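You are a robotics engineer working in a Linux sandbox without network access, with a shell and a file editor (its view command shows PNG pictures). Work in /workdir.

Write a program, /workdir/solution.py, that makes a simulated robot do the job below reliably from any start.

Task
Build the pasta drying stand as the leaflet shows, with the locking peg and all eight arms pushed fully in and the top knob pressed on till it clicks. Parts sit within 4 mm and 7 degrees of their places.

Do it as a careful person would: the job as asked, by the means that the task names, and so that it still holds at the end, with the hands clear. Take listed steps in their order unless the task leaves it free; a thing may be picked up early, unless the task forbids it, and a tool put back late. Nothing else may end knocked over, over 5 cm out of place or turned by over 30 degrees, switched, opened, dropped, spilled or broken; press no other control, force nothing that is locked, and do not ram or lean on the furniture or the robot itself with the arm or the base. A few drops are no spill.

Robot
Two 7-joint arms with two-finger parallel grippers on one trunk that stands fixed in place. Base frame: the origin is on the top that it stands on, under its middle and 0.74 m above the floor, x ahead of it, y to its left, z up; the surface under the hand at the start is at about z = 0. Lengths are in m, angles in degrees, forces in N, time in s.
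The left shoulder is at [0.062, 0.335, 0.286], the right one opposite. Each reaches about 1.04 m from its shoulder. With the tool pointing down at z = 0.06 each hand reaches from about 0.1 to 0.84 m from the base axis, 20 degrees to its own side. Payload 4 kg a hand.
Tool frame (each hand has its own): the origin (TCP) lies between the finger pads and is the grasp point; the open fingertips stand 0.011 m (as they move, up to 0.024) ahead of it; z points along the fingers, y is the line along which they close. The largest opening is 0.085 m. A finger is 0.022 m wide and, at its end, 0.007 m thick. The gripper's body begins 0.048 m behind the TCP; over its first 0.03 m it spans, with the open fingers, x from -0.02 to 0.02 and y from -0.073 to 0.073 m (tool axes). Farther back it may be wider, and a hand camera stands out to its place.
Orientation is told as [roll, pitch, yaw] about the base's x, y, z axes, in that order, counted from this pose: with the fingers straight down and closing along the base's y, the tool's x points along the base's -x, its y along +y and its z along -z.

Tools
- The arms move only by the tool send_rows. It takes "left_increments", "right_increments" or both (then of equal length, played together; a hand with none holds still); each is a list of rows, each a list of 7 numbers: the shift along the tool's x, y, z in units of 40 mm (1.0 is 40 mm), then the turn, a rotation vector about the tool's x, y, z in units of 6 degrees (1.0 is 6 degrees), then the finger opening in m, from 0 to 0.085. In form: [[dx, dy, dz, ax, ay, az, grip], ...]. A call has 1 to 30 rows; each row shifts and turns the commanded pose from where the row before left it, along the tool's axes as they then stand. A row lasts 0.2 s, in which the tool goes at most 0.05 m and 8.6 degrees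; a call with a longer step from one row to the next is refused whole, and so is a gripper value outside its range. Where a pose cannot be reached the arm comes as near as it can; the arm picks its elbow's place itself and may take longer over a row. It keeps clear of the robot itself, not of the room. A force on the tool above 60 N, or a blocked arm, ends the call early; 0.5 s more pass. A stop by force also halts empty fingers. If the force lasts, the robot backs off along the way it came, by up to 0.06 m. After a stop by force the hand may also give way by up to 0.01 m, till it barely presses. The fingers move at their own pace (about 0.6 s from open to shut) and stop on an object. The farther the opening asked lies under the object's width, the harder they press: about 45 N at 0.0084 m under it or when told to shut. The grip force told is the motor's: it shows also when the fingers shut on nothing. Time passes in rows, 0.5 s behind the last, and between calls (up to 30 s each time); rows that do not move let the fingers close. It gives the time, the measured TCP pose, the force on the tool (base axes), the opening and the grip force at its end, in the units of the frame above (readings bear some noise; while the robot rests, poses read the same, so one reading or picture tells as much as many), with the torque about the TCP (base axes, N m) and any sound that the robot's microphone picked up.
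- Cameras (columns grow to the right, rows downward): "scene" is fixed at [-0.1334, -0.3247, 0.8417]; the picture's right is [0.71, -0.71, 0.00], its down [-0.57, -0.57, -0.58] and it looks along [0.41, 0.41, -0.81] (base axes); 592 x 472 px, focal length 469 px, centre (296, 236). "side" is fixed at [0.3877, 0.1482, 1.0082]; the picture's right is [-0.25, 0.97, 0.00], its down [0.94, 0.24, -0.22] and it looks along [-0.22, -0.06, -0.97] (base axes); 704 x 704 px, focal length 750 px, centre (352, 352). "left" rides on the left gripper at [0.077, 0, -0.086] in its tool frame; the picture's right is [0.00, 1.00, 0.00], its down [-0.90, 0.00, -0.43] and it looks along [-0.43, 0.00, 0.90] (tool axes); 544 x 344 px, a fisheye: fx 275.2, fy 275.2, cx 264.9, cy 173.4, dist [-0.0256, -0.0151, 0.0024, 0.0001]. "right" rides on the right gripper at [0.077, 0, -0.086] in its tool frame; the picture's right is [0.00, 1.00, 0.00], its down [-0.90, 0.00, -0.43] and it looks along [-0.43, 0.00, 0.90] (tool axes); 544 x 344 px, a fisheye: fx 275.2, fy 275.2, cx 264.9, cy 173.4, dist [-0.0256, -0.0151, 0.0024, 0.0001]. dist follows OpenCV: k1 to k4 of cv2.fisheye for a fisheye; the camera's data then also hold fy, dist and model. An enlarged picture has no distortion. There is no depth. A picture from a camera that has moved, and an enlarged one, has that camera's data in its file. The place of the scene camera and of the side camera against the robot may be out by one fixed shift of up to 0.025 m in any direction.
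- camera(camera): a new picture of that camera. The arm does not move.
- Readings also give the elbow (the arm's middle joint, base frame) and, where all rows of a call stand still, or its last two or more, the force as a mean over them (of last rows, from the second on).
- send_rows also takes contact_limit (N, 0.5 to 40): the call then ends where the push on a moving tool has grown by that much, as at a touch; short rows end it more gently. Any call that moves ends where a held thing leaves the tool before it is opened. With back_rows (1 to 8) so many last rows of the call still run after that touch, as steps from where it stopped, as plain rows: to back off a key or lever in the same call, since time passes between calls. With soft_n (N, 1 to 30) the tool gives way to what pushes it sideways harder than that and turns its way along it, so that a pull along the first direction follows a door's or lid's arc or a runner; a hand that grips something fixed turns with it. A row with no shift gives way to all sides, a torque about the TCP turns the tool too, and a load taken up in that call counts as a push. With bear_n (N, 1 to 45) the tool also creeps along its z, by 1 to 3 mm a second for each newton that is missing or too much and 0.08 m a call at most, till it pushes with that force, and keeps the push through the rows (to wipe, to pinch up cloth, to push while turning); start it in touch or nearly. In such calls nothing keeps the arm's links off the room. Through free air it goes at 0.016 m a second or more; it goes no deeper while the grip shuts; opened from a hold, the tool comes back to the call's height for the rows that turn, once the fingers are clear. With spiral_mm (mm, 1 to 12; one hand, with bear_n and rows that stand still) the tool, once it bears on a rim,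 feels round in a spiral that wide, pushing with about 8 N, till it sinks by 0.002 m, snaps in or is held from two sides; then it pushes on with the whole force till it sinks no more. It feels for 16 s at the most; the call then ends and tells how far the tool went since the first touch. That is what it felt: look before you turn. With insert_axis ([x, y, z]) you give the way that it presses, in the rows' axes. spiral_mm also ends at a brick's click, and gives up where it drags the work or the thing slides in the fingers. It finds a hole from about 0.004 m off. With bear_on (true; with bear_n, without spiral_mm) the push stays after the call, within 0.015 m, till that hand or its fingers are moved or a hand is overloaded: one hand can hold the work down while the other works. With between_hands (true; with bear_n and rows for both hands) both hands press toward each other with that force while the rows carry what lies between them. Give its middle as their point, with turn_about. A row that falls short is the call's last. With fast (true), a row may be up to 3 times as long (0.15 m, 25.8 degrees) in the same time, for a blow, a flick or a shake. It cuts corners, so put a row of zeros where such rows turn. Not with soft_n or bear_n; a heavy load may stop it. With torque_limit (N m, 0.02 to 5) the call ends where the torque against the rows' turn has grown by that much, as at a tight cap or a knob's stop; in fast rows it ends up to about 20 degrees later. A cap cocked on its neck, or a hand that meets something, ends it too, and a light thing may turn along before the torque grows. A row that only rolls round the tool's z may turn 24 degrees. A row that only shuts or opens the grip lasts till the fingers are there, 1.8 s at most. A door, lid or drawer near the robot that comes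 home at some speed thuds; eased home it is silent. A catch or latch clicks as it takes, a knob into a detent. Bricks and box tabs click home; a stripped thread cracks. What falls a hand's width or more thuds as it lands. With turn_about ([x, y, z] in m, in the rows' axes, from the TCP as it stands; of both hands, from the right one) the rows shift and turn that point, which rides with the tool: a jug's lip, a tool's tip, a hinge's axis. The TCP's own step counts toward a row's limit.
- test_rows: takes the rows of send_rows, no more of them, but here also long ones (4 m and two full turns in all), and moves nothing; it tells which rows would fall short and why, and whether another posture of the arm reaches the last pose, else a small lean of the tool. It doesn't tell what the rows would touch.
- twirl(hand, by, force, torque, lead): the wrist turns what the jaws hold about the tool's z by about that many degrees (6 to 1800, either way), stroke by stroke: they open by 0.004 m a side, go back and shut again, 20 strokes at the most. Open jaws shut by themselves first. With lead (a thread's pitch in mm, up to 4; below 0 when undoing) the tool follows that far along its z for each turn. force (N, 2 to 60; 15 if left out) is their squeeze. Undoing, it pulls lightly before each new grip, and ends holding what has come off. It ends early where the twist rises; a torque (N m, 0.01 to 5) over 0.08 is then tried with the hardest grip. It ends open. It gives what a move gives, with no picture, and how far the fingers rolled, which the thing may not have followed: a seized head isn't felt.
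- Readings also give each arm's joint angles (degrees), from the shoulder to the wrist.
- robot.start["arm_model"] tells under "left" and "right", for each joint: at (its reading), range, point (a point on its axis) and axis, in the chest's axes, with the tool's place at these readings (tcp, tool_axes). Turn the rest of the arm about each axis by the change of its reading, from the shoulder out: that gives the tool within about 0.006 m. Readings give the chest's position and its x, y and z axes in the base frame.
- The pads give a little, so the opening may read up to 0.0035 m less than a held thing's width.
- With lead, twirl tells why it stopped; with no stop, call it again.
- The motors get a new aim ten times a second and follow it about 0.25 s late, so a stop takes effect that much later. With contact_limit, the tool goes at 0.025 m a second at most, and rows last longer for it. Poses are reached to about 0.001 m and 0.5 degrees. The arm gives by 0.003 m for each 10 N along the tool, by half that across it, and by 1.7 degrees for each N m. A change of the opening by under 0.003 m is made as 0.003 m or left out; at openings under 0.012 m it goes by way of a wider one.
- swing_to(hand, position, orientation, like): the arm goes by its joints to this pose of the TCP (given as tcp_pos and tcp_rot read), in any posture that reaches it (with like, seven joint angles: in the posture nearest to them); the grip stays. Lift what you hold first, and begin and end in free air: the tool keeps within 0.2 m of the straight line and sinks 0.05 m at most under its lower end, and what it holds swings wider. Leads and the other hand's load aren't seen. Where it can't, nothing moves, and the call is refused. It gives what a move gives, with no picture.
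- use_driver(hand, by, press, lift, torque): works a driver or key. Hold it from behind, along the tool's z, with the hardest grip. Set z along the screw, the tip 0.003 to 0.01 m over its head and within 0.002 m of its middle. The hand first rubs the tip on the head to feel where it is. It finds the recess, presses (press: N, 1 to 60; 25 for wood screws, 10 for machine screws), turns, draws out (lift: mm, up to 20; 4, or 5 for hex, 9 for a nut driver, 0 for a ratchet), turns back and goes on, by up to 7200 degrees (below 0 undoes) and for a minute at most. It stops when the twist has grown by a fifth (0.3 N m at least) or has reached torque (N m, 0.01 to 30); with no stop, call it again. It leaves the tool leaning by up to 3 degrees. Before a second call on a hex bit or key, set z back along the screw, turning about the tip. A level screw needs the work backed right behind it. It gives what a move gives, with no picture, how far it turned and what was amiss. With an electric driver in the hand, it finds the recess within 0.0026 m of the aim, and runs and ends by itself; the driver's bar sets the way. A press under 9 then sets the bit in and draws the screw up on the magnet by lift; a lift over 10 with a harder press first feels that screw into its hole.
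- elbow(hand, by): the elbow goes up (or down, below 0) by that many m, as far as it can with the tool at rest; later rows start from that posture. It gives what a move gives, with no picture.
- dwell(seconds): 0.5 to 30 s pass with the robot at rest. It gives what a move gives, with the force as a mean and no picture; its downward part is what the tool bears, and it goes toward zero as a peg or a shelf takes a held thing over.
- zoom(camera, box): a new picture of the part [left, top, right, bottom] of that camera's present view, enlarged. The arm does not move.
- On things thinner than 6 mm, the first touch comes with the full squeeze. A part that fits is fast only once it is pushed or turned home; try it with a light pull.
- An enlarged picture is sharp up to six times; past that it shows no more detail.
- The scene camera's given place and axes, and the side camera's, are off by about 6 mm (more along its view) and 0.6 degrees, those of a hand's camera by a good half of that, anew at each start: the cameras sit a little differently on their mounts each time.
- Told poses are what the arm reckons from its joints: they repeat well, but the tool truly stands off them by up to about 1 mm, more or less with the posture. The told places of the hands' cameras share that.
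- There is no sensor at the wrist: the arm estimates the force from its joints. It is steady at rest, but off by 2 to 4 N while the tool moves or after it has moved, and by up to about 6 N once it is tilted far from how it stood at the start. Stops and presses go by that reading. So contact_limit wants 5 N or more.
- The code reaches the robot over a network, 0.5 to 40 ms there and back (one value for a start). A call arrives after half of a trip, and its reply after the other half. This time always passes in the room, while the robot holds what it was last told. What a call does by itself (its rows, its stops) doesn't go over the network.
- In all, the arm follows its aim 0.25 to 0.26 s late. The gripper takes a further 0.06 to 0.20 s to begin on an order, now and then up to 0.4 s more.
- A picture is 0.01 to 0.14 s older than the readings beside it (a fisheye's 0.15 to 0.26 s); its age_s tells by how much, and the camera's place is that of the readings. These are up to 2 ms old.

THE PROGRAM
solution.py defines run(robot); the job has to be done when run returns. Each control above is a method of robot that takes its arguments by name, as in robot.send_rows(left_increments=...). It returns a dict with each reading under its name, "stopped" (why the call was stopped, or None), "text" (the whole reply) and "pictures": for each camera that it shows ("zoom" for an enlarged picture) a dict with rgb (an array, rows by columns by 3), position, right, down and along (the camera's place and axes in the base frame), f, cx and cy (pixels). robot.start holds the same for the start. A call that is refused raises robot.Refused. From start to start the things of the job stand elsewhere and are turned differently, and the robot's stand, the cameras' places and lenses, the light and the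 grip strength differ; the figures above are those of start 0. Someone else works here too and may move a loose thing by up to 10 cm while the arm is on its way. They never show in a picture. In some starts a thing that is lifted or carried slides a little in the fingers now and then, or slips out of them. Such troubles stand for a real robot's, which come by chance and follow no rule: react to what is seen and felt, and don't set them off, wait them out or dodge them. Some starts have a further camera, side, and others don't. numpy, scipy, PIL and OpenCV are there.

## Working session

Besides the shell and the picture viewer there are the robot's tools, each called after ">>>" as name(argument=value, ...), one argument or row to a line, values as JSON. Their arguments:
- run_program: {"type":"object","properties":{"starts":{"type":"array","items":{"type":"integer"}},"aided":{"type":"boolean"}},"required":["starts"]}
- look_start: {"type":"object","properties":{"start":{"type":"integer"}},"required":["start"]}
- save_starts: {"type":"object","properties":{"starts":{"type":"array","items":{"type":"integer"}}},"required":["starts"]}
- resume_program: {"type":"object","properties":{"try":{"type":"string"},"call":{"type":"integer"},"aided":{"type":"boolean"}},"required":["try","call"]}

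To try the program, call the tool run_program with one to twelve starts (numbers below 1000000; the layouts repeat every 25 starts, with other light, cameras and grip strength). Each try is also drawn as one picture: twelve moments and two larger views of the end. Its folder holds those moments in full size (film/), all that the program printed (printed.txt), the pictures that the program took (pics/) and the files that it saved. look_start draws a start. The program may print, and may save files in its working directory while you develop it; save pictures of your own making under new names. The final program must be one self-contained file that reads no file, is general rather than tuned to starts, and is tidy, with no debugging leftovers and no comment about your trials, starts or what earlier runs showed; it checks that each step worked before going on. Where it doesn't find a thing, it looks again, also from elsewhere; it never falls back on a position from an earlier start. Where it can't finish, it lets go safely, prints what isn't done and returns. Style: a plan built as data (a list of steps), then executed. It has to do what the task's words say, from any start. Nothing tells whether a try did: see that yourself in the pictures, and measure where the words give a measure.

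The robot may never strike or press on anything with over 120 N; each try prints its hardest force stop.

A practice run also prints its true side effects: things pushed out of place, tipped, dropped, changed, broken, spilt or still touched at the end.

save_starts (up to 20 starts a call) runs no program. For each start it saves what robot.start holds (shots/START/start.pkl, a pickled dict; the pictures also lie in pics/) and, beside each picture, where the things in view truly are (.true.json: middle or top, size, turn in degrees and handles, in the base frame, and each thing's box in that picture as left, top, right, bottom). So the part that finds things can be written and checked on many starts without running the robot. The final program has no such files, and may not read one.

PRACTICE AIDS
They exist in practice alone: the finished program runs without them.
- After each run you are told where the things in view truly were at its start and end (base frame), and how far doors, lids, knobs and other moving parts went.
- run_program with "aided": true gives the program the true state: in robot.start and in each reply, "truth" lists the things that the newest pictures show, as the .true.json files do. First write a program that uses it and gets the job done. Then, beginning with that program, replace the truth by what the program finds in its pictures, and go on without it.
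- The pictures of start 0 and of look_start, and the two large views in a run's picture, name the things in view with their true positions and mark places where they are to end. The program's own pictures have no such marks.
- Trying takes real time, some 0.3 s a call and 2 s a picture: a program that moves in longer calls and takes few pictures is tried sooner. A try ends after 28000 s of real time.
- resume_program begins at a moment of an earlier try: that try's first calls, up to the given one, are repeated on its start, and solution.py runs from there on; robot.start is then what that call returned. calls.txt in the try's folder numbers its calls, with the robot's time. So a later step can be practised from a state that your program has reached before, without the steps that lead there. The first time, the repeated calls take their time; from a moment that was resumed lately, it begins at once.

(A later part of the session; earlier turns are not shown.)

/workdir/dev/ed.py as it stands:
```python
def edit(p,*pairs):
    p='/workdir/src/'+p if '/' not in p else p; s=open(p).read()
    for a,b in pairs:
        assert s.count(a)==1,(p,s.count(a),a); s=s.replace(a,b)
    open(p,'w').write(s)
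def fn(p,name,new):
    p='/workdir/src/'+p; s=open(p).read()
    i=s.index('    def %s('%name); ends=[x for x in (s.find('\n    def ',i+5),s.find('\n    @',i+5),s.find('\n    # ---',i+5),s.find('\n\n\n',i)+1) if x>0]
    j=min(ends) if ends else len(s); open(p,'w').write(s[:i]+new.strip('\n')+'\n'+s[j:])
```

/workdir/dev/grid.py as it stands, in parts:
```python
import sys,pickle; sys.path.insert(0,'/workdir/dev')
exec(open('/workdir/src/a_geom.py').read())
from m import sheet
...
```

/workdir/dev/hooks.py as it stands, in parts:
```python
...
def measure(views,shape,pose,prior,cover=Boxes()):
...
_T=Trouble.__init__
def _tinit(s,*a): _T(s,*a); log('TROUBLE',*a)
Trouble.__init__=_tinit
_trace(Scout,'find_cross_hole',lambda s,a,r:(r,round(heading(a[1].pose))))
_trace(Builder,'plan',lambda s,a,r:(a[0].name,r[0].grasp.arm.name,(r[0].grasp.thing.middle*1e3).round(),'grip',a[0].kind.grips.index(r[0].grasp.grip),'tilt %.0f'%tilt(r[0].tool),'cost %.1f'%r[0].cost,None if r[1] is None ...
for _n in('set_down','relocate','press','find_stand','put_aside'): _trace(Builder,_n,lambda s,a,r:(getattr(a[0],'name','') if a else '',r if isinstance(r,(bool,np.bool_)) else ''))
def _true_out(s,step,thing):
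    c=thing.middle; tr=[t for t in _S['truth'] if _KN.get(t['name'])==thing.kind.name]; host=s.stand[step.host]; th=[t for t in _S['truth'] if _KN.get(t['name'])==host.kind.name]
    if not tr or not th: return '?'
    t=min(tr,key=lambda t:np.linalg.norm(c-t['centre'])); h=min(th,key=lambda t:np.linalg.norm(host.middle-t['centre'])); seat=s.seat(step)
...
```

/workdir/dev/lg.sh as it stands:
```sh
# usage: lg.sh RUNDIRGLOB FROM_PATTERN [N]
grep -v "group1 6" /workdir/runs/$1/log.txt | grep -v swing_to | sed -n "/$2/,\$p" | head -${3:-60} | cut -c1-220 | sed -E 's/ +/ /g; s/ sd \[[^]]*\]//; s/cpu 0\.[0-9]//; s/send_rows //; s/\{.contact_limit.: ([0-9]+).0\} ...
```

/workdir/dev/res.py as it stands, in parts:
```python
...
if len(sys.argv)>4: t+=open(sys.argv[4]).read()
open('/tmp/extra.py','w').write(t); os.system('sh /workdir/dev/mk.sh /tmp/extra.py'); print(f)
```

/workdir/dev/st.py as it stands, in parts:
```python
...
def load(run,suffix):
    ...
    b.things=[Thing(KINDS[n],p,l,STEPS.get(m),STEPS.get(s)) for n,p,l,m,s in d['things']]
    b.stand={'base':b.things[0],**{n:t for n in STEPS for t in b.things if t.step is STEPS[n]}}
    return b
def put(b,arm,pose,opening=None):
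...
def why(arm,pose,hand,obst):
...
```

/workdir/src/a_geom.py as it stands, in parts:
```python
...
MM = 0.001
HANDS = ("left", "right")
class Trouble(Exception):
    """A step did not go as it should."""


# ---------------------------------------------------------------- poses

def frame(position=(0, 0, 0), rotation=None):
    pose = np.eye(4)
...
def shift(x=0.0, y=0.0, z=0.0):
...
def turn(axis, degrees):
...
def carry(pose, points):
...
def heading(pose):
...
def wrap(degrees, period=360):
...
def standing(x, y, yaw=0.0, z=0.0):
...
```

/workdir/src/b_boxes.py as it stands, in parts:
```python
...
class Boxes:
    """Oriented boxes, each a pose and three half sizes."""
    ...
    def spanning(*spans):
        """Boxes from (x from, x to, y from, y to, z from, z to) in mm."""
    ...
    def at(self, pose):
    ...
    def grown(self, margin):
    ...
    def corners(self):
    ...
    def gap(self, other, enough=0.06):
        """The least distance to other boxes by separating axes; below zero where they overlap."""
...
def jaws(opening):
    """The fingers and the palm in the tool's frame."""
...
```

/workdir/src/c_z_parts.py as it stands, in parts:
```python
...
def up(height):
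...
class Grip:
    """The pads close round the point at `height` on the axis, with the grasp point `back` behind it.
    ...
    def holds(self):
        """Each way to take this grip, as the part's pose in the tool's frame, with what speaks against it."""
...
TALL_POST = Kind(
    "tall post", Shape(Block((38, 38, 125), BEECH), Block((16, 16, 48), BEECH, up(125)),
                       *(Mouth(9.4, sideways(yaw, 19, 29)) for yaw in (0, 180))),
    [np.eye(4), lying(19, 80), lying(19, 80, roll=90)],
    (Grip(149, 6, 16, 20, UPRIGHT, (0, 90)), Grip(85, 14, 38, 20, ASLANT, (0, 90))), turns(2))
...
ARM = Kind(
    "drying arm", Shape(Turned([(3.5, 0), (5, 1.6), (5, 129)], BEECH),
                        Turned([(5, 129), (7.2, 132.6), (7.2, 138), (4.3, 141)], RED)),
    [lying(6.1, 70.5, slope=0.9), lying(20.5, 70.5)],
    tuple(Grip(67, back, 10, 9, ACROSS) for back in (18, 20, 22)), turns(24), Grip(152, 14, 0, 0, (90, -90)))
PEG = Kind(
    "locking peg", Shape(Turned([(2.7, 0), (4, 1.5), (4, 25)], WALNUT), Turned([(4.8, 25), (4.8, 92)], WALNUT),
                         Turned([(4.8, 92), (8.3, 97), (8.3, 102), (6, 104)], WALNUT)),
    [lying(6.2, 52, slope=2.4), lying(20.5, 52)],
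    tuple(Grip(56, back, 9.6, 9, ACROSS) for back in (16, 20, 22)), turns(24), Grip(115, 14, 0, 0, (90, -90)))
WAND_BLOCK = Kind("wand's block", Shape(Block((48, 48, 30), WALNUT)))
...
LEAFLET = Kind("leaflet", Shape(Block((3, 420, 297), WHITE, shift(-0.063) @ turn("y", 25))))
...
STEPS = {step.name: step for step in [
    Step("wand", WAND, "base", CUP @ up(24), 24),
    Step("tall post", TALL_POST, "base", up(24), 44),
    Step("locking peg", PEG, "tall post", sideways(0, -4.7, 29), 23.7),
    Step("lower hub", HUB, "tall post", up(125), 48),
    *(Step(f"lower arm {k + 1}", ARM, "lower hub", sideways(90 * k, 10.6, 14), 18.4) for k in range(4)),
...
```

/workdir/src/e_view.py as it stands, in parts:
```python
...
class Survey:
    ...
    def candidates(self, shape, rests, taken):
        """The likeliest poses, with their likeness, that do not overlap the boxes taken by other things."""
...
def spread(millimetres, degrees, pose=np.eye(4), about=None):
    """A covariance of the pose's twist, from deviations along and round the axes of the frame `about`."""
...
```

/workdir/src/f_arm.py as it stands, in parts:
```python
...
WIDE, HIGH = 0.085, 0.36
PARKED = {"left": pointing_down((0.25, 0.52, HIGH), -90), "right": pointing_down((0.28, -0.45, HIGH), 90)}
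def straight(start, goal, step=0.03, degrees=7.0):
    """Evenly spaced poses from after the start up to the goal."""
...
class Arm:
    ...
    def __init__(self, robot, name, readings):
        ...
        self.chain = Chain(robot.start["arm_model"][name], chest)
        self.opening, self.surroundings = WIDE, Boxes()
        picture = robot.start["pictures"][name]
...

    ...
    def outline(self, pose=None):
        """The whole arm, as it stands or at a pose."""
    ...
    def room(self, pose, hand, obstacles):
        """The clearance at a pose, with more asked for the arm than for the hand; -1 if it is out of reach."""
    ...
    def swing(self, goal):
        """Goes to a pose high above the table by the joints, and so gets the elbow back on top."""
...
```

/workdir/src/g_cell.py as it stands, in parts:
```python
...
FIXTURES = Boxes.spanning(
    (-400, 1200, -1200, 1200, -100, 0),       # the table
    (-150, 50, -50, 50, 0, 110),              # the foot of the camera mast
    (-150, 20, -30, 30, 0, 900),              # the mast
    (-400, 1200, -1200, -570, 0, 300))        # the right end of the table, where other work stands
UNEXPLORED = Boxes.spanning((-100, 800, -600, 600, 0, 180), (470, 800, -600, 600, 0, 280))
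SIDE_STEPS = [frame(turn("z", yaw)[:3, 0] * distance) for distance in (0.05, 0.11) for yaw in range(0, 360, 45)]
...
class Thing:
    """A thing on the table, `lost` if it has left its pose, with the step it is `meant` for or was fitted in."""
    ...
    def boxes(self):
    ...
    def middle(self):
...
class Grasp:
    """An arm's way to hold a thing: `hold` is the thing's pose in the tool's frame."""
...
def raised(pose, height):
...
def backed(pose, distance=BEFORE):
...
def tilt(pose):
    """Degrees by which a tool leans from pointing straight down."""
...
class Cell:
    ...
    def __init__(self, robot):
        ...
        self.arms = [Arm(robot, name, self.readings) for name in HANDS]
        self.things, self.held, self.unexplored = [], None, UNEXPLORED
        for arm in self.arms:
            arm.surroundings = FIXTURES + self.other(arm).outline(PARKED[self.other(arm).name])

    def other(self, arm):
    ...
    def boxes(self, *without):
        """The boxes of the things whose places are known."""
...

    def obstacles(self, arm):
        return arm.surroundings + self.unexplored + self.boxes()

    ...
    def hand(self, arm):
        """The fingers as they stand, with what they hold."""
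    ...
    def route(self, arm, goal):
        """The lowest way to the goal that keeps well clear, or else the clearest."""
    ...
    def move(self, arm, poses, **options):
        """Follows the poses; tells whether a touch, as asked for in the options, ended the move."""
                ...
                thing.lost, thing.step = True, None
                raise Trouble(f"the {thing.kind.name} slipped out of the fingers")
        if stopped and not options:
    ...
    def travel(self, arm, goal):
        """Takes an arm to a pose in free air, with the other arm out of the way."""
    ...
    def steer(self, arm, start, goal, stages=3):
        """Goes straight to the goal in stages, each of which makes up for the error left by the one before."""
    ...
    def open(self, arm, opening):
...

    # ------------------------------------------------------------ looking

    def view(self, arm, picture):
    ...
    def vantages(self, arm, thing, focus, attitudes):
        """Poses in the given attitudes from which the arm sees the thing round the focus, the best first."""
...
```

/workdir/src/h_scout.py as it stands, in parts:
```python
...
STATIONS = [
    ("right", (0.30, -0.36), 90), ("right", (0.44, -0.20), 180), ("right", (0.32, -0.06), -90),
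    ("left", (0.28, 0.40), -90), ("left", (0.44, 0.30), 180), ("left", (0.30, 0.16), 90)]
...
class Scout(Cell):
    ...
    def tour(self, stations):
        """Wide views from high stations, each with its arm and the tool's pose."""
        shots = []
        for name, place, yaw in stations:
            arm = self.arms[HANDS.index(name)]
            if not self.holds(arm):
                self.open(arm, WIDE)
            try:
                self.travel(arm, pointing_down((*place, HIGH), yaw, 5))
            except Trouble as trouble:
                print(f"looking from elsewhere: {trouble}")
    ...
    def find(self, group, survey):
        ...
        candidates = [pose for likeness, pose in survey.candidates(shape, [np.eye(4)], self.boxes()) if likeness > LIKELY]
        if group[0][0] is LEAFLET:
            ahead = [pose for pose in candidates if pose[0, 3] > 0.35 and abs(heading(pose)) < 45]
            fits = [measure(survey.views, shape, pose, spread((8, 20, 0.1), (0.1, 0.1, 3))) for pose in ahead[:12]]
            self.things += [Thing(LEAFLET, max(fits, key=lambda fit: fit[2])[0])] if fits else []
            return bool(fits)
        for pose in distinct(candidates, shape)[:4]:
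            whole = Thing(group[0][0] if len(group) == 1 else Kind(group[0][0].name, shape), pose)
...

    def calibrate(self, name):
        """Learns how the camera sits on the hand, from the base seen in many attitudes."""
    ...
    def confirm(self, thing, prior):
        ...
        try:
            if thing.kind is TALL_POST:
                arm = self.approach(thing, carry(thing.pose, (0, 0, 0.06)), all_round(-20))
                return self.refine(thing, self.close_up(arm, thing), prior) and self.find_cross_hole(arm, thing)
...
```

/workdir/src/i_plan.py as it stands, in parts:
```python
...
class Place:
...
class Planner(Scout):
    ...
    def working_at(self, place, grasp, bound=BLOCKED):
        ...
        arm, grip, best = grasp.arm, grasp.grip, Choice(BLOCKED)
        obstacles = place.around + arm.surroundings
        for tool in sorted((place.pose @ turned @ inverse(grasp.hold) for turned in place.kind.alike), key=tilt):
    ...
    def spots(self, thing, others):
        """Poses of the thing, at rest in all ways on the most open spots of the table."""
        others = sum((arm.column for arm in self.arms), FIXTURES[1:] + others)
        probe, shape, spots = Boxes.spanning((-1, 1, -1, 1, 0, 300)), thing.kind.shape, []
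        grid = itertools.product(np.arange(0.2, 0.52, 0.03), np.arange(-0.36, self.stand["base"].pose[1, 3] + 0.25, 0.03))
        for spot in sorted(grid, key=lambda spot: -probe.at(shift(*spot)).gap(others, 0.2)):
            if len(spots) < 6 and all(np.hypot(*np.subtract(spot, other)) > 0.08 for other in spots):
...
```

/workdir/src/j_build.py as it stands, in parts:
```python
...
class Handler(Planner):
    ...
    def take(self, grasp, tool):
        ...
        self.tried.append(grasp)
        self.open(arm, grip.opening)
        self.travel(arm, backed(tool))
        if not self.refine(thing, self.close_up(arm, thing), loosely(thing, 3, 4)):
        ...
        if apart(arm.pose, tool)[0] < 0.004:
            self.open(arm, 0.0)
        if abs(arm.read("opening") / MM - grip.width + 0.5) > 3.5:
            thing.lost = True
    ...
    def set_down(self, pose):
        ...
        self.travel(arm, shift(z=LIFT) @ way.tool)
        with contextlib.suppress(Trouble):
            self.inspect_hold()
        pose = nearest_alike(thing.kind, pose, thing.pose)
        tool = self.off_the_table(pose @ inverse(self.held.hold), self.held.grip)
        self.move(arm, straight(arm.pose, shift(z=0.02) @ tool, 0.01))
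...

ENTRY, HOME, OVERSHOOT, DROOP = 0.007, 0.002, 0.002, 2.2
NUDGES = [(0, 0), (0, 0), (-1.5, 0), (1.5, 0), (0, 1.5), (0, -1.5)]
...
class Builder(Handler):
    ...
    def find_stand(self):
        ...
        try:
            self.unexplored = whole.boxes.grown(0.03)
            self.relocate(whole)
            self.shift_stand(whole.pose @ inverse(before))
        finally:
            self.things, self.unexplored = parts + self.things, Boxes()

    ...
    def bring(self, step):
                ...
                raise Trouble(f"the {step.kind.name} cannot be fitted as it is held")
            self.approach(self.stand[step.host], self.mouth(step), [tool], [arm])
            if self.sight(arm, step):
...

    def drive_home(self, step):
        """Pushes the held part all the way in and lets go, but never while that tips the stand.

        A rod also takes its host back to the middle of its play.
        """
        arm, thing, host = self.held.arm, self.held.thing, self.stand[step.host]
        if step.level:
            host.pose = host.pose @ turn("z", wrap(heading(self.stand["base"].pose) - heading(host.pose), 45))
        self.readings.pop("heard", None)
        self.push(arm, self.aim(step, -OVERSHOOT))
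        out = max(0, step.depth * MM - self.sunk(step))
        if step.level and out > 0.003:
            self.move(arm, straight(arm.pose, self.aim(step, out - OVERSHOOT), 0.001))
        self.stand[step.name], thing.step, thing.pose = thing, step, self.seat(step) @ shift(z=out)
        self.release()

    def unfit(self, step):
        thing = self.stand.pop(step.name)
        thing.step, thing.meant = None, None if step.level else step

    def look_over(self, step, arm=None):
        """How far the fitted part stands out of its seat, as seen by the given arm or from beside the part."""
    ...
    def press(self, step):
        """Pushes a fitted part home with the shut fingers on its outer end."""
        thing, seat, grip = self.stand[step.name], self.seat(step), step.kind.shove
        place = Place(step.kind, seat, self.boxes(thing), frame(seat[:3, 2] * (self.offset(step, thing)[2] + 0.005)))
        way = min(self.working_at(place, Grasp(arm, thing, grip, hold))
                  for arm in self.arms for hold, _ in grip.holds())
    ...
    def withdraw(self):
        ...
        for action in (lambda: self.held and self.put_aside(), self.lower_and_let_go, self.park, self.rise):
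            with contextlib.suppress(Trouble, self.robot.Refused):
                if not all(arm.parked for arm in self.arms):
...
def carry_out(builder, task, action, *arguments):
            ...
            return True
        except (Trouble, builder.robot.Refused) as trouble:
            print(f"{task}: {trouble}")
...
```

View /tmp/a.png

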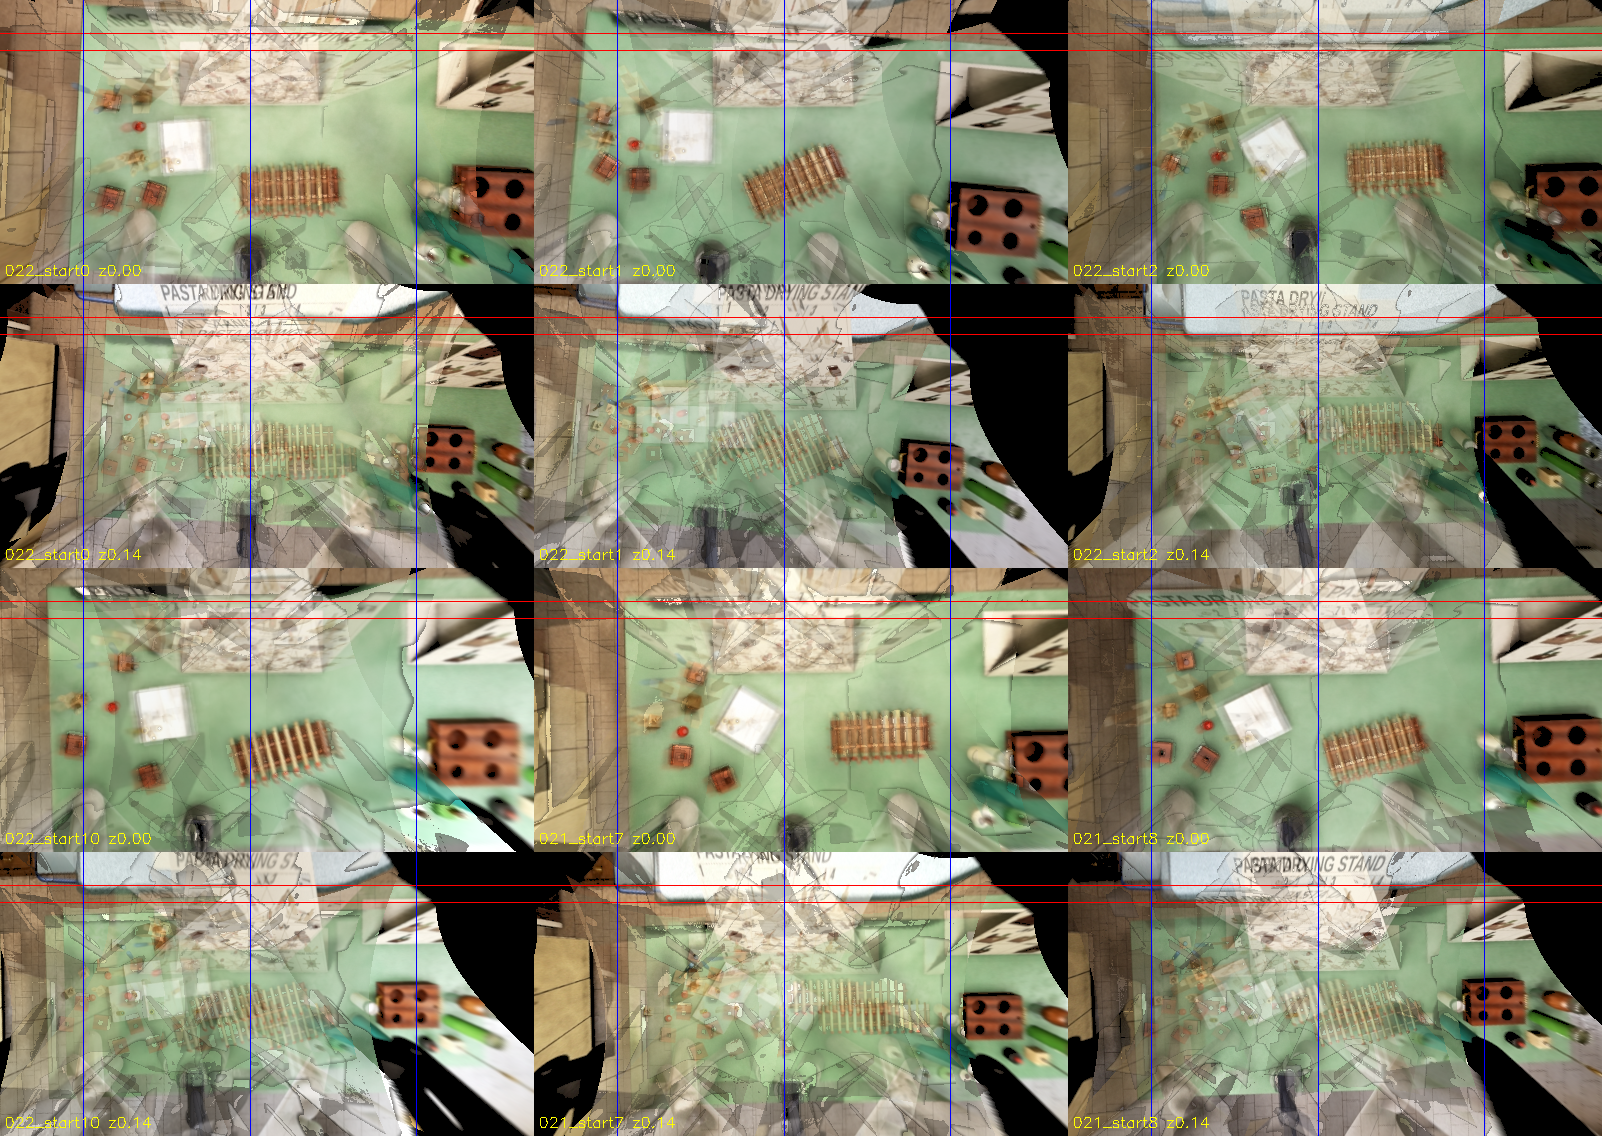

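```bash
cd /workdir/dev && python3 - <<'E'
from ed import *
edit('a_geom.py',('''    """A step did not go as it should."""
''','''    """A step did not go as it should."""


class Slip(Exception):
    """The held thing has left the fingers."""
'''))
edit('g_cell.py',('''raise Trouble(f"the {thing.kind.name} slipped''','''raise Slip(f"the {thing.kind.name} slipped'''),
('''UNEXPLORED = Boxes''','''BEHIND_LEAFLET = Boxes.spanning((90, 700, -1200, 1200, 0, 170), (160, 700, -1200, 1200, 0, 330))
UNEXPLORED = Boxes'''),
('''        self.things, self.held, self.unexplored = [], None, UNEXPLORED
        for arm in self.arms:
            arm.surroundings = FIXTURES + self.other(arm).outline(PARKED[self.other(arm).name])
''','''        self.things, self.held, self.fixtures, self.unexplored = [], None, FIXTURES, UNEXPLORED
        self.parking = {arm: arm.outline(PARKED[arm.name]) for arm in self.arms}
'''),
('''    def obstacles(self, arm):
        return arm.surroundings +''','''    def surroundings(self, arm):
        return self.fixtures + self.parking[self.other(arm)]

    def obstacles(self, arm):
        return self.surroundings(arm) +'''),
('''    # ------------------------------------------------------------ looking
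''','''    def climb(self, arm):
        """Takes a hand up from where it is, if it can."""
        if arm.pose[2, 3] < HIGH - 0.02:
            with contextlib.suppress(Trouble):
                self.travel(arm, raised(arm.pose, HIGH))

    def prepare(self, arm, opening):
        """Sets the empty fingers to an opening, higher up if there is no room for that here."""
        if arm.room(arm.pose, jaws(opening), self.obstacles(arm)) < 0.005:
            self.climb(arm)
        self.open(arm, opening)

    # ------------------------------------------------------------ looking
'''),
('''            with contextlib.suppress(Trouble):
                self.move(arm, self.route(arm, raised(arm.pose, HIGH)))
                arm.swing(raised(goal, HIGH))
''','''            with contextlib.suppress(Trouble):
                self.move(arm, self.route(arm, raised(arm.pose, HIGH)))
                arm.swing(raised(goal, HIGH))
'''))
edit('f_arm.py',('self.opening, self.surroundings = WIDE, Boxes()','self.opening = WIDE'))
edit('i_plan.py',('place.around + arm.surroundings','place.around + self.surroundings(arm)'),
('FIXTURES[1:] + others','self.fixtures[1:] + others'),
('''        grid = itertools.product(np.arange(0.2, 0.52, 0.03), np.arange(-0.36, self.stand["base"].pose[1, 3] + 0.25, 0.03))
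''','''        ys = self.stand["base"].pose[1, 3] + np.arange(-0.48, 0.2, 0.03)
        grid = itertools.product(np.arange(0.2, 0.52, 0.03), ys)
'''))
edit('h_scout.py',('''        shots = []
        for name, place, yaw in stations:
            arm = self.arms[HANDS.index(name)]
            if not self.holds(arm):
                self.open(arm, WIDE)
''','''        shots = []
        for arm in self.arms:
            self.climb(arm)
        for name, place, yaw in stations:
            arm = self.arms[HANDS.index(name)]
            if not self.holds(arm):
                self.prepare(arm, WIDE)
'''),
('''        if group[0][0] is LEAFLET:
            ahead = [pose for pose in candidates if pose[0, 3] > 0.35 and abs(heading(pose)) < 45]
            fits = [measure(survey.views, shape, pose, spread((8, 20, 0.1), (0.1, 0.1, 3))) for pose in ahead[:12]]
            self.things += [Thing(LEAFLET, max(fits, key=lambda fit: fit[2])[0])] if fits else []
            return bool(fits)
''','''        if group[0][0] is LEAFLET:
            return self.find_leaflet(candidates, survey.views)
'''),
('''    def calibrate(self''','''    def find_leaflet(self, candidates, views):
        """Adds the leaflet, and with it the furniture that stands behind it at the table's far edge."""
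        ahead = [pose for pose in candidates if pose[0, 3] > 0.35 and abs(heading(pose)) < 45]
        fits = [measure(views, LEAFLET.shape, pose, spread((8, 20, 0.1), (0.1, 0.1, 3))) for pose in ahead[:12]]
        if fits:
            leaflet = Thing(LEAFLET, max(fits, key=lambda fit: fit[2])[0])
            self.things.append(leaflet)
            self.fixtures += BEHIND_LEAFLET.at(shift(leaflet.pose[0, 3]))
        return bool(fits)

    def calibrate(self'''))
fn('h_scout.py','approach','''
    def approach(self, thing, focus, *attitudes, arm=None):
        """Takes the given or the nearer arm to where it sees the thing well, and gives that arm.

        The lists of attitudes are tried in turn.
        """
        arms = [arm] if arm else sorted(self.arms, key=lambda arm: np.linalg.norm(arm.chain.points[1] - focus))
        for choices, arm in itertools.product(attitudes, arms):
            for pose in self.vantages(arm, thing, focus, choices)[:3]:
                with contextlib.suppress(Trouble):
                    self.travel(arm, pose)
                    return arm
        raise Trouble(f"no camera can get a view of the {thing.kind.name}")
''')
fn('h_scout.py','relocate','''
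    def relocate(self, thing):
        """Searches for a thing that is not where it was, first near there and then all over the table."""
        arm = min(self.arms, key=lambda arm: np.linalg.norm(arm.chain.points[1] - thing.middle))
        place, last = np.clip(thing.middle[:2], (0.24, -0.4), (0.5, 0.45)), thing.pose
        shape, others, shots = thing.kind.shape, self.boxes(thing), []
        rests = [up(height) @ rest for rest in thing.kind.rests for height in (0, 24)]
        top = max(shape.boxes.at(rest).corners()[..., 2].max() for rest in thing.kind.rests)
        self.unexplored = Boxes.spanning((-100, 800, -600, 600, 0, top / MM))
        try:
            for stations in ([(arm.name, place, yaw) for yaw in (-120, 0, 120)], STATIONS, MORE_STATIONS):
                shots += self.tour(stations)
                found = [pose for likeness, pose in self.survey(shots).candidates(shape, rests, others)
                         if likeness > LIKELY and shape.boxes.at(pose).gap(self.fixtures + others) < 0.004]
                for thing.pose in distinct(found, shape)[:4]:
                    if self.confirm(thing, loosely(thing, 6, 8)):
                        thing.lost = False
                        return
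        finally:
            self.unexplored = Boxes()
        thing.pose = last
        raise Trouble(f"the {thing.kind.name} cannot be found")
''')
edit('h_scout.py',('''            if thing.kind is TALL_POST:
                arm = self.approach(thing, carry(thing.pose, (0, 0, 0.06)), all_round(-20))''','''            if thing.kind is TALL_POST:
                arm = self.approach(thing, carry(thing.pose, (0, 0, 0.06)), all_round(-20), all_round(0))'''))
edit('j_build.py',('''        self.open(arm, grip.opening)
        self.travel(arm, backed(tool))''','''        self.prepare(arm, grip.opening)
        self.travel(arm, backed(tool))'''),
('''        self.open(arm, 0.0)
        self.travel(arm, backed(ready, 0.03))''','''        self.prepare(arm, 0.0)
        self.travel(arm, backed(ready, 0.03))'''),
('[tool], [arm])','[tool], all_round(0, 25), arm=arm)'),
('''            self.unexplored = whole.boxes.grown(0.03)
''',''),('self.things, self.unexplored = parts + self.things, Boxes()','self.things = parts + self.things'),
('HOME, OVERSHOOT, DROOP = 0.007, 0.002,','HOME, OVERSHOOT, DROOP = 0.007, 0.0015,'),
('''        place = Place(step.kind, seat, self.boxes(thing), frame(seat[:3, 2] * (self.offset(step, thing)[2] + 0.005)))
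''','''        run_up = max(0, self.offset(step, thing)[2]) + 0.005
        way_out = shift(z=-min(0.008, 0.7 * run_up) * step.level) @ frame(seat[:3, 2] * run_up)
        place = Place(step.kind, seat, self.boxes(thing), way_out)
'''),
('''with the shut fingers on its outer end."""''','''with the shut fingers on its outer end; a drooping rod is lifted as it goes."""'''),
('contextlib.suppress(Trouble, self.robot.Refused)','contextlib.suppress(Trouble, Slip, self.robot.Refused)'),
('except (Trouble, builder.robot.Refused)','except (Trouble, Slip, builder.robot.Refused)'))
fn('j_build.py','drive_home','''
    def drive_home(self, step):
        """Pushes the held part all the way in and lets go, but never while that tips the stand.

        A rod also takes its host back to the middle of its play.
        """
        arm, thing, host = self.held.arm, self.held.thing, self.stand[step.host]
        if step.level:
            host.pose = host.pose @ turn("z", wrap(heading(self.stand["base"].pose) - heading(host.pose), 45))
        self.readings.pop("heard", None)
        self.push(arm, self.aim(step, -OVERSHOOT))
        out = step.depth * MM - self.sunk(step) if step.kind is ARM else self.offset(step, thing)[2]
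        if step.kind is ARM and out > 0.003:
            self.move(arm, straight(arm.pose, self.aim(step, out - OVERSHOOT), 0.001))
        self.note_fitted(step, thing, out)
        self.release()

    def note_fitted(self, step, thing, out):
        self.stand[step.name], thing.step, thing.lost = thing, step, False
        thing.pose = self.seat(step) @ shift(z=max(0, out))
''')
fn('j_build.py','fit','''
    def mount(self, step):
        """Fetches a part and puts it in; gives the arm that did. One that slips at its place may have dropped in."""
        self.fetch(step)
        arm, thing = self.held.arm, self.held.thing
        try:
            self.insert(step)
            self.drive_home(step)
        except Slip:
            *aside, out = self.offset(step, thing)
            if np.hypot(*aside) < 0.005 and (out < step.depth * MM or not step.level):
                self.note_fitted(step, thing, out * step.level)
            raise
        return arm

    def fit(self, step):
        """Brings a step about, from whatever state an earlier attempt has left."""
        out = self.look_over(step, None if step.name in self.stand else self.mount(step))
        for _ in range(2):
            if (step.clicks and not self.clicked) or (step.level and out > HOME and self.way_to_press(step).grasp):
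                self.press(step)
                out = self.look_over(step)
        if out > 2 * HOME and not step.kind.shove:
            self.unfit(step)
        if out > 2 * HOME or (step.clicks and not self.clicked):
            raise Trouble(f"the {step.name} is not fully home")
''')
fn('j_build.py','press','''
    def run_up(self, step):
        """From where the fingers start to press a part, as a shift; they come from below to lift a drooping rod."""
        distance = max(0, self.offset(step, self.stand[step.name])[2]) + 0.005
        return shift(z=-min(0.008, 0.7 * distance) * step.level) @ frame(self.seat(step)[:3, 2] * distance)

    def way_to_press(self, step):
        thing, grip = self.stand[step.name], step.kind.shove
        place = Place(step.kind, self.seat(step), self.boxes(thing), self.run_up(step))
        return min(self.working_at(place, Grasp(arm, thing, grip, hold))
                   for arm in self.arms for hold, _ in grip.holds())

    def press(self, step):
        """Pushes a fitted part home with the shut fingers on its outer end."""
        way = self.way_to_press(step)
        if not way.grasp:
            raise Trouble(f"the fingers cannot get at the end of the {step.name}")
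        arm, ready = way.grasp.arm, self.run_up(step) @ way.tool
        self.prepare(arm, 0.0)
        self.travel(arm, backed(ready, 0.03))
        self.steer(arm, backed(ready, 0.03), ready, stages=2)
        self.push(arm, frame(self.seat(step)[:3, 2] * -OVERSHOOT) @ way.tool)
        for force in CLICK_FORCES if step.clicks else ():
            if not self.clicked:
                self.move(arm, [arm.pose] * 10, bear_n=force)
        self.stand[step.name].pose = self.seat(step)
        self.move(arm, straight(arm.pose, ready, 0.002) + straight(ready, backed(ready), 0.01))
''')
edit('c_z_parts.py',('Grip(152, 14, 0, 0, (90, -90))','Grip(152, 12, 0, 0, (90, -90))'),('Grip(115, 14, 0, 0, (90, -90))','Grip(115, 12, 0, 0, (90, -90))'))
edit('/workdir/dev/hooks.py',("""Trouble.__init__=_tinit
""","""Trouble.__init__=_tinit
Slip.__init__=_tinit
_print=print
def print(*a,**k):
    if not k: a=[str(x)[:90] if str(x).startswith('not done') else x for x in a]
    _print(*a,**k)
"""),("def _tinit(s,*a): _T(s,*a)","def _tinit(s,*a): Exception.__init__(s,*a)"),
("""    b.stand={'base'""","""    b.fixtures+=BEHIND_LEAFLET.at(shift(next(t for t in b.things if t.kind is LEAFLET).pose[0,3]))
    b.stand={'base'"""))
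edit('/workdir/dev/st.py',("""    b.stand={'base'""","""    b.fixtures+=BEHIND_LEAFLET.at(shift(next(t for t in b.things if t.kind is LEAFLET).pose[0,3]))
    b.stand={'base'"""))
E
cd .. && sh dev/mk.sh && cat > /tmp/w.py <<'E'
import sys; sys.path.insert(0,'/workdir/dev')
from st import *
b=load('022_start2','fit_locking_peg'); st=STEPS['locking peg']; peg=[t for t in b.things if t.kind is PEG][0]; peg.pose=standing(.32,-.06,90)@PEG.rests[0]
c,stop=b.plan(st); arm=c.grasp.arm; print(arm.name,c.cost,stop); b.held=c.grasp; put(b,b.other(arm),PARKED[b.other(arm).name]); put(b,arm,shift(z=LIFT)@c.tool,0.0)
tool=b.working_at(b.place_of(st),b.held).tool; print(tool[:3,3],tool[:3,2],tilt(tool))
for att in ([tool],all_round(0,25)):
    V=b.vantages(arm,b.stand['tall post'],b.mouth(st),att); print(len(V),[v[:3,3] for v in V[:3]])
for z in (.08,.11,.15,.2,.26): print(why(arm,frame(b.mouth(st),tool[:3,:3])@shift(0,0,-z),b.hand(arm),b.obstacles(arm)))
E
python3 /tmp/w.py
```

```text
1933 solution.py
left 1.6266185521195207 None
[0.28 0.03 0.07] [ 0.43  0.25 -0.87] 29.98716882796149
0 []
163 [array([ 0.26, -0.01,  0.11]), array([ 0.34, -0.01,  0.17]), array([ 0.25, -0.03,  0.14])]
q[ 84.  28.   0. 119.  36.  51. -51.] marg 26 hand -0.4 wrist 3.6 links 29.8 self 60.0
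q[ 86.  26.   0. 117.  33.  57. -49.] marg 28 hand 8.6 wrist 0.2 links 18.7 self 60.0
q[ 88.  23.   0. 113.  29.  64. -46.] marg 32 hand 28.1 wrist 0.0 links 4.5 self 60.0
q[ 92.  20.   0. 107.  27.  72. -44.] marg 38 hand 53.5 wrist -0.1 links -15.3 self 60.0
q[ 95.  18.   0.  98.  24.  83. -43.] marg 34 hand 27.5 wrist -0.3 links -37.5 self 60.0
```

>>> run_program(
  starts=[1,10,2,3],
  aided=true,
)

```text
start 1: the program ran to its end; ended at 1064 s after 592 calls; force stops 0; side effects: none; picture: runs/023_start1/film.png
truly, at the start (base frame, m): marble base middle [0.355, 0.104, 0.034], turned -86.0 degrees; tall post middle [0.441, 0.228, 0.087], turned -63.0 degrees; locking peg middle [0.32, -0.336, 0.021], turned -152.0 degrees; square hub middle [0.223, 0.235, 0.014], turned -85.0 degrees; drying arm middle [0.198, -0.111, 0.021], turned -152.0 degrees; drying arm middle [0.213, -0.139, 0.021], turned -152.0 degrees; drying arm middle [0.228, -0.168, 0.021], turned -152.0 degrees; drying arm middle [0.243, -0.196, 0.021], turned -152.0 degrees; square hub middle [0.247, 0.333, 0.014], turned -118.0 degrees; drying arm middle [0.258, -0.224, 0.021], turned -152.0 degrees; drying arm middle [0.273, -0.252, 0.021], turned -152.0 degrees; drying arm middle [0.288, -0.281, 0.021], turned -152.0 degrees; drying arm middle [0.303, -0.309, 0.021], turned -152.0 degrees; short post middle [0.33, 0.343, 0.043], turned -105.0 degrees; noodle wand middle [0.394, 0.36, 0.062], turned -96.0 degrees; top knob middle [0.318, 0.259, 0.014], turned -80.0 degrees
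truly, at the end (base frame, m): marble base middle [0.355, 0.104, 0.034], turned -86.0 degrees; tall post middle [0.355, 0.104, 0.111], turned 94.0 degrees; locking peg middle [0.358, 0.057, 0.05], turned -87.0 degrees; square hub middle [0.356, 0.104, 0.237], turned -42.0 degrees; drying arm middle [0.361, 0.023, 0.16], turned -86.0 degrees; drying arm middle [0.437, 0.108, 0.16], turned 3.0 degrees; drying arm middle [0.351, 0.185, 0.16], turned 93.0 degrees; drying arm middle [0.275, 0.098, 0.16], turned -176.0 degrees; square hub middle [0.356, 0.104, 0.163], turned 94.0 degrees; drying arm middle [0.416, 0.049, 0.233], turned -42.0 degrees; drying arm middle [0.411, 0.164, 0.234], turned 47.0 degrees; drying arm middle [0.295, 0.158, 0.235], turned 138.0 degrees; drying arm middle [0.302, 0.044, 0.234], turned -131.0 degrees; short post middle [0.356, 0.104, 0.22], turned 4.0 degrees; noodle wand middle [0.312, 0.153, 0.08], turned 4.0 degrees; top knob middle [0.356, 0.104, 0.265], turned -32.0 degrees
check the locking peg: the locking peg is not fully home
check the locking peg: the locking peg is not fully home
the stand is built
calls 592 real 1432 cpu 120

start 10: the program ran to its end; ended at 1010 s after 574 calls; force stops 0; side effects: none; picture: runs/023_start10/film.png
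truly, at the start (base frame, m): marble base middle [0.323, 0.104, 0.034], turned -83.0 degrees; tall post middle [0.526, 0.112, 0.087], turned -106.0 degrees; locking peg middle [0.244, -0.371, 0.021], turned -166.0 degrees; square hub middle [0.143, 0.146, 0.014], turned -75.0 degrees; drying arm middle [0.18, -0.123, 0.021], turned -166.0 degrees; drying arm middle [0.188, -0.154, 0.021], turned -166.0 degrees; drying arm middle [0.195, -0.185, 0.021], turned -166.0 degrees; drying arm middle [0.203, -0.216, 0.021], turned -166.0 degrees; square hub middle [0.238, 0.362, 0.014], turned -99.0 degrees; drying arm middle [0.211, -0.247, 0.021], turned -166.0 degrees; drying arm middle [0.219, -0.279, 0.021], turned -166.0 degrees; drying arm middle [0.226, -0.31, 0.021], turned -166.0 degrees; drying arm middle [0.234, -0.341, 0.021], turned -166.0 degrees; short post middle [0.364, 0.35, 0.043], turned -59.0 degrees; noodle wand middle [0.473, 0.211, 0.062], turned -93.0 degrees; top knob middle [0.344, 0.252, 0.014], turned -77.0 degrees
truly, at the end (base frame, m): marble base middle [0.323, 0.104, 0.034], turned -83.0 degrees; tall post middle [0.323, 0.104, 0.111], turned -83.0 degrees; locking peg middle [0.329, 0.057, 0.05], turned -84.0 degrees; square hub middle [0.323, 0.104, 0.163], turned -173.0 degrees; drying arm middle [0.333, 0.023, 0.16], turned -83.0 degrees; drying arm middle [0.405, 0.113, 0.159], turned 6.0 degrees; drying arm middle [0.314, 0.185, 0.161], turned 96.0 degrees; drying arm middle [0.242, 0.094, 0.161], turned -173.0 degrees; square hub middle [0.323, 0.105, 0.237], turned -38.0 degrees; drying arm middle [0.388, 0.055, 0.234], turned -37.0 degrees; drying arm middle [0.373, 0.169, 0.234], turned 52.0 degrees; drying arm middle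 [0.261, 0.156, 0.235], turned 140.0 degrees; drying arm middle [0.274, 0.041, 0.233], turned -128.0 degrees; short post middle [0.323, 0.104, 0.22], turned -82.0 degrees; noodle wand middle [0.277, 0.151, 0.08], turned -83.0 degrees; top knob middle [0.323, 0.104, 0.265], turned 107.0 degrees
the stand is built
calls 574 real 1399 cpu 111

start 2: the program ran to its end; ended at 1180 s after 620 calls; force stops 0; side effects: none; picture: runs/023_start2/film.png
truly, at the start (base frame, m): marble base middle [0.259, 0.078, 0.034], turned -60.0 degrees; tall post middle [0.345, 0.241, 0.087], turned -72.0 degrees; locking peg middle [0.211, -0.414, 0.021], turned -178.0 degrees; square hub middle [0.057, 0.136, 0.014], turned -79.0 degrees; drying arm middle [0.199, -0.158, 0.021], turned -178.0 degrees; drying arm middle [0.2, -0.19, 0.021], turned -178.0 degrees; drying arm middle [0.201, -0.222, 0.021], turned -178.0 degrees; drying arm middle [0.203, -0.254, 0.021], turned -178.0 degrees; square hub middle [0.158, 0.24, 0.014], turned -94.0 degrees; drying arm middle [0.204, -0.286, 0.021], turned -178.0 degrees; drying arm middle [0.205, -0.318, 0.021], turned -178.0 degrees; drying arm middle [0.206, -0.35, 0.021], turned -178.0 degrees; drying arm middle [0.207, -0.382, 0.021], turned -178.0 degrees; short post middle [0.307, 0.333, 0.043], turned -119.0 degrees; noodle wand middle [0.223, 0.38, 0.062], turned -113.0 degrees; top knob middle [0.244, 0.247, 0.014], turned -87.0 degrees
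truly, at the end (base frame, m): marble base middle [0.259, 0.078, 0.034], turned -60.0 degrees; tall post middle [0.259, 0.078, 0.111], turned 120.0 degrees; locking peg middle [0.284, 0.037, 0.05], turned -57.0 degrees; square hub middle [0.259, 0.078, 0.237], turned -105.0 degrees; drying arm middle [0.3, 0.008, 0.159], turned -60.0 degrees; drying arm middle [0.329, 0.119, 0.16], turned 31.0 degrees; drying arm middle [0.216, 0.146, 0.159], turned 123.0 degrees; drying arm middle [0.189, 0.037, 0.16], turned -150.0 degrees; square hub middle [0.259, 0.078, 0.163], turned 30.0 degrees; drying arm middle [0.337, 0.055, 0.235], turned -16.0 degrees; drying arm middle [0.282, 0.156, 0.234], turned 74.0 degrees; drying arm middle [0.181, 0.1, 0.234], turned 164.0 degrees; drying arm middle [0.237, 0.0, 0.234], turned -105.0 degrees; short post middle [0.259, 0.078, 0.22], turned -149.0 degrees; noodle wand middle [0.198, 0.103, 0.08], turned 91.0 degrees; top knob middle [0.259, 0.078, 0.265], turned 108.0 degrees
fit the locking peg: the fingers missed the locking peg
the stand is built
calls 620 real 1581 cpu 123

start 3: the program ran to its end; ended at 1014 s after 584 calls; force stops 0; side effects: none; picture: runs/023_start3/film.png
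truly, at the start (base frame, m): marble base middle [0.278, 0.102, 0.034], turned -81.0 degrees; tall post middle [0.424, 0.235, 0.087], turned -112.0 degrees; locking peg middle [0.216, -0.373, 0.021], turned -175.0 degrees; square hub middle [0.104, 0.165, 0.014], turned -86.0 degrees; drying arm middle [0.192, -0.118, 0.021], turned -175.0 degrees; drying arm middle [0.195, -0.15, 0.021], turned -175.0 degrees; drying arm middle [0.198, -0.182, 0.021], turned -175.0 degrees; drying arm middle [0.2, -0.214, 0.021], turned -175.0 degrees; square hub middle [0.191, 0.249, 0.014], turned -112.0 degrees; drying arm middle [0.203, -0.246, 0.021], turned -175.0 degrees; drying arm middle [0.206, -0.277, 0.021], turned -175.0 degrees; drying arm middle [0.208, -0.309, 0.021], turned -175.0 degrees; drying arm middle [0.211, -0.341, 0.021], turned -175.0 degrees; short post middle [0.248, 0.353, 0.043], turned -124.0 degrees; noodle wand middle [0.349, 0.36, 0.062], turned -84.0 degrees; top knob middle [0.292, 0.255, 0.014], turned -62.0 degrees
truly, at the end (base frame, m): marble base middle [0.278, 0.102, 0.034], turned -81.0 degrees; tall post middle [0.278, 0.102, 0.111], turned -81.0 degrees; locking peg middle [0.286, 0.055, 0.05], turned -80.0 degrees; square hub middle [0.278, 0.102, 0.237], turned 55.0 degrees; drying arm middle [0.291, 0.022, 0.16], turned -81.0 degrees; drying arm middle [0.359, 0.114, 0.16], turned 8.0 degrees; drying arm middle [0.265, 0.182, 0.161], turned 99.0 degrees; drying arm middle [0.198, 0.089, 0.161], turned -171.0 degrees; square hub middle [0.278, 0.102, 0.163], turned 9.0 degrees; drying arm middle [0.344, 0.056, 0.234], turned -35.0 degrees; drying arm middle [0.326, 0.168, 0.234], turned 54.0 degrees; drying arm middle [0.212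, 0.15, 0.235], turned 144.0 degrees; drying arm middle [0.23, 0.037, 0.234], turned -127.0 degrees; short post middle [0.278, 0.102, 0.22], turned -170.0 degrees; noodle wand middle [0.23, 0.147, 0.08], turned -96.0 degrees; top knob middle [0.278, 0.102, 0.265], turned -52.0 degrees
the stand is built
calls 584 real 1393 cpu 115
```

```bash
cd /workdir && ls runs/023_start1 | grep -v state_ && python3 - <<'E'
import pickle
f=open('/workdir/runs/023_start1/replies.pkl','rb'); st=pickle.load(f); print(st['truth'][0]); print(st['truth'][2])
E
tail -3 runs/023_start1/calls.txt | cut -c1-200; sh dev/lg.sh 023_start1 "check the locking peg" 18 | cut -c1-150; sh dev/lg.sh 023_start2 "fit the locking peg" 24 | cut -c1-190; grep -h "look_over" runs/023_start*/log.txt | sed -E 's/.*look_over \(.//; s/array//; s/ +/ /g; s/cpu.*//' | grep peg
```

```text
calls.txt
film
film.png
log.txt
pics
printed.txt
replies.pkl
solution.py
{'name': 'marble base', 'centre': [0.355, 0.104, 0.034], 'size': [0.15, 0.15, 0.068], 'yaw': -86.0, 'tilt': 0, 'foot_top_z': [0.0, 0.068]}
{'name': 'locking peg', 'centre': [0.32, -0.336, 0.021], 'size': [0.104, 0.017, 0.017], 'yaw': -152.0, 'tilt': 0, 'foot_top_z': [0.012, 0.029]}
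590 1061.0 s send_rows
591 1062.0 s send_rows
592 1063.5 s send_rows
536 ===== check the locking peg
539 group26 1 sup 0.74 d [-1.7 0.3 0.2] [-0.1 0.1 0.3] 
540 tall post 1 sup 0.68 d [0.4 -0. -0.2] [0.2 -0. -0.2] err [0.5 0.5 -0.5] tilt 0
541 locking peg 1 sup 0.52 d [-0.2 0. 4.3] [1.3 -0.1 -0. ] err [-0.2 -4.8 1.5] tilt 60
541 look_over ('locking peg', ([-0.42, 0. , 5.04]), 'true out', '-0.2', 'yaw 0.0') 
541 TROUBLE the locking peg is not fully home
543 group26 1 sup 0.71 d [-0. -0.6 0.3] [-0.1 0.2 -0.2] 
544 tall post 1 sup 0.65 d [0.1 -0.1 -0.2] [0.2 0. 0.1] err [-0.2 0. -0.3] tilt 0
545 locking peg 1 sup 0.55 d [-0.1 -0. -0.3] [1. -0.8 -0. ] err [-0.9 -4.7 2.1] tilt 60
545 look_over ('locking peg', ([-0.38, -0.05, 4.71]), 'true out', '0.0', 'yaw 0.1') 
545 TROUBLE the locking peg is not fully home
547 group26 1 sup 0.72 d [0.2 0.6 0.7] [-0.4 0.1 -0.2] 
548 tall post 1 sup 0.62 d [-0.1 0.2 -0. ] [0.1 0.1 0.4] err [1.4 -0.1 0.2] tilt 0
549 locking peg 1 sup 0.66 d [-0.4 0. -4.4] [0.6 -0.8 0. ] err [0.6 -0.3 3.1] tilt 60
549 look_over ('locking peg', ([-0.87, 0.01, 0.31]), 'true out', '0.1', 'yaw 0.5') 
549 ===== check the lower arm 1
553 group26 1 sup 0.69 d [-0.6 0.4 -0.2] [-0.1 0.1 -0.1] 
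554 hub 1 sup 0.74 d [0.7 -0.4 0.1] [0.3 -0.3 -0.4] err [-0.2 0.3 -0. ] tilt 0
131 ===== fit the locking peg
131 plan ('locking peg', 'right', ([209., -414., 20.]), 'grip', 2, 'tilt 25', 'cost 8.5', ([0.34, -0.07, 0. ])) cpu 16.5
136 locking peg 1 sup 0.62 d [-0.9 0.6 -2.5] [0. 0.1 0. ] err [0.1 -0.4 0.4] tilt 0
138 right cl12 [0.2144, -0.4198, 0.0415] F [0.5, -1.2, 0.8] op 0.0192 
146 locking peg 3 sup 0.69 d [-0.1 -0.3 -0.2] [-0.2 -0.1 0. ] err [0.7 -0.1 1. ] tilt 23
146 locking peg 3 sup 0.69 d [-0.2 -0.3 -0.3] [-0.2 -0.3 0. ] err [0.7 -0.1 0.8] tilt 23
146 locking peg 3 sup 0.69 d [-0.2 -0.3 -0.3] [-0.2 -0.3 0. ] err [0.7 -0.1 0.8] tilt 23
148 right cl8 [0.2936, -0.0727, 0.0278] F [-0.1, 0.5, 1.5] op 0.01 
150 set_down ('', '') 
150 plan ('locking peg', 'left', ([290., -73., 6.]), 'grip', 2, 'tilt 2', 'cost 1.6', None) cpu 1.6
157 locking peg 1 sup 0.65 d [0.2 -0.9 0.8] [0. 0.2 0. ] err [-0.8 0. 0.6] tilt 17
159 left cl12 [0.2859, -0.0738, 0.0292] F [0.0, -1.6, 2.3] op 0.0185 
162 TROUBLE the fingers missed the locking peg
175 locking peg 1 sup 0.70 d [-2.5 2.9 -1. ] [1.8 -0.3 -0.1] err [1.2 -0.2 2.9] tilt 91
175 relocate ('', '') cpu 6.8
175 plan ('locking peg', 'left', ([291., -86., 9.]), 'grip', 1, 'tilt 3', 'cost 1.7', None) cpu 1.4
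180 locking peg 1 sup 0.63 d [-0.5 -0.4 1.8] [0.3 0. -0. ] err [-0.6 0.4 3.5] tilt 91
182 left cl12 [0.2863, -0.086, 0.0304] F [0.3, -1.4, 1.9] op 0.0189 
187 group9 1 sup 0.74 d [-0.8 -0.2 0.7] [0.2 0.3 -0.6] 
188 tall post 1 sup 0.73 d [-0.1 -0.3 -0.3] [-0.2 -0. 0.3] err [-1.2 -0. -0.1] tilt 0
192 locking peg 3 sup 0.61 d [-1.9 -0.5 0.2] [-0.4 1.2 0. ] err [-1.5 -0.4 1.7] tilt 71
192 locking peg 3 sup 0.60 d [-2. -0.6 0.1] [-0.5 1.2 0. ] err [-1.4 -0.3 1.5] tilt 71
192 locking peg 3 sup 0.62 d [-2. -0.4 0.2] [-0.4 1.2 0. ] err [-1.5 -0.4 1.6] tilt 71
195 tall post 1 sup 0.53 d [-0.1 0.4 0.6] [0. 0. 0.] err [-0.8 0.2 0.5] tilt 0
locking peg', ([-1.31, -0.54, 0.51]), 'true out', '0.3', 'yaw 0.6') 
locking peg', ([-0.42, 0. , 5.04]), 'true out', '-0.2', 'yaw 0.0') 
locking peg', ([-0.38, -0.05, 4.71]), 'true out', '0.0', 'yaw 0.1') 
locking peg', ([-0.87, 0.01, 0.31]), 'true out', '0.1', 'yaw 0.5') 
locking peg', ([-1.21, 0.45, 0.21]), 'true out', '0.2', 'yaw 0.3') 
locking peg', ([-0.89, 0.26, 0.61]), 'true out', '-0.0', 'yaw 0.0') 
locking peg', ([-0.55, -0.57, 0.86]), 'true out', '0.4', 'yaw 0.6') 
locking peg', ([-0.56, -0.67, 1.22]), 'true out', '0.7', 'yaw 1.0') 
locking peg', ([-1.33, 0.41, 0.39]), 'true out', '-0.4', 'yaw 0.2') 
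locking peg', ([-0.23, -0.24, 0.81]), 'true out', '0.6', 'yaw 0.0') 
```

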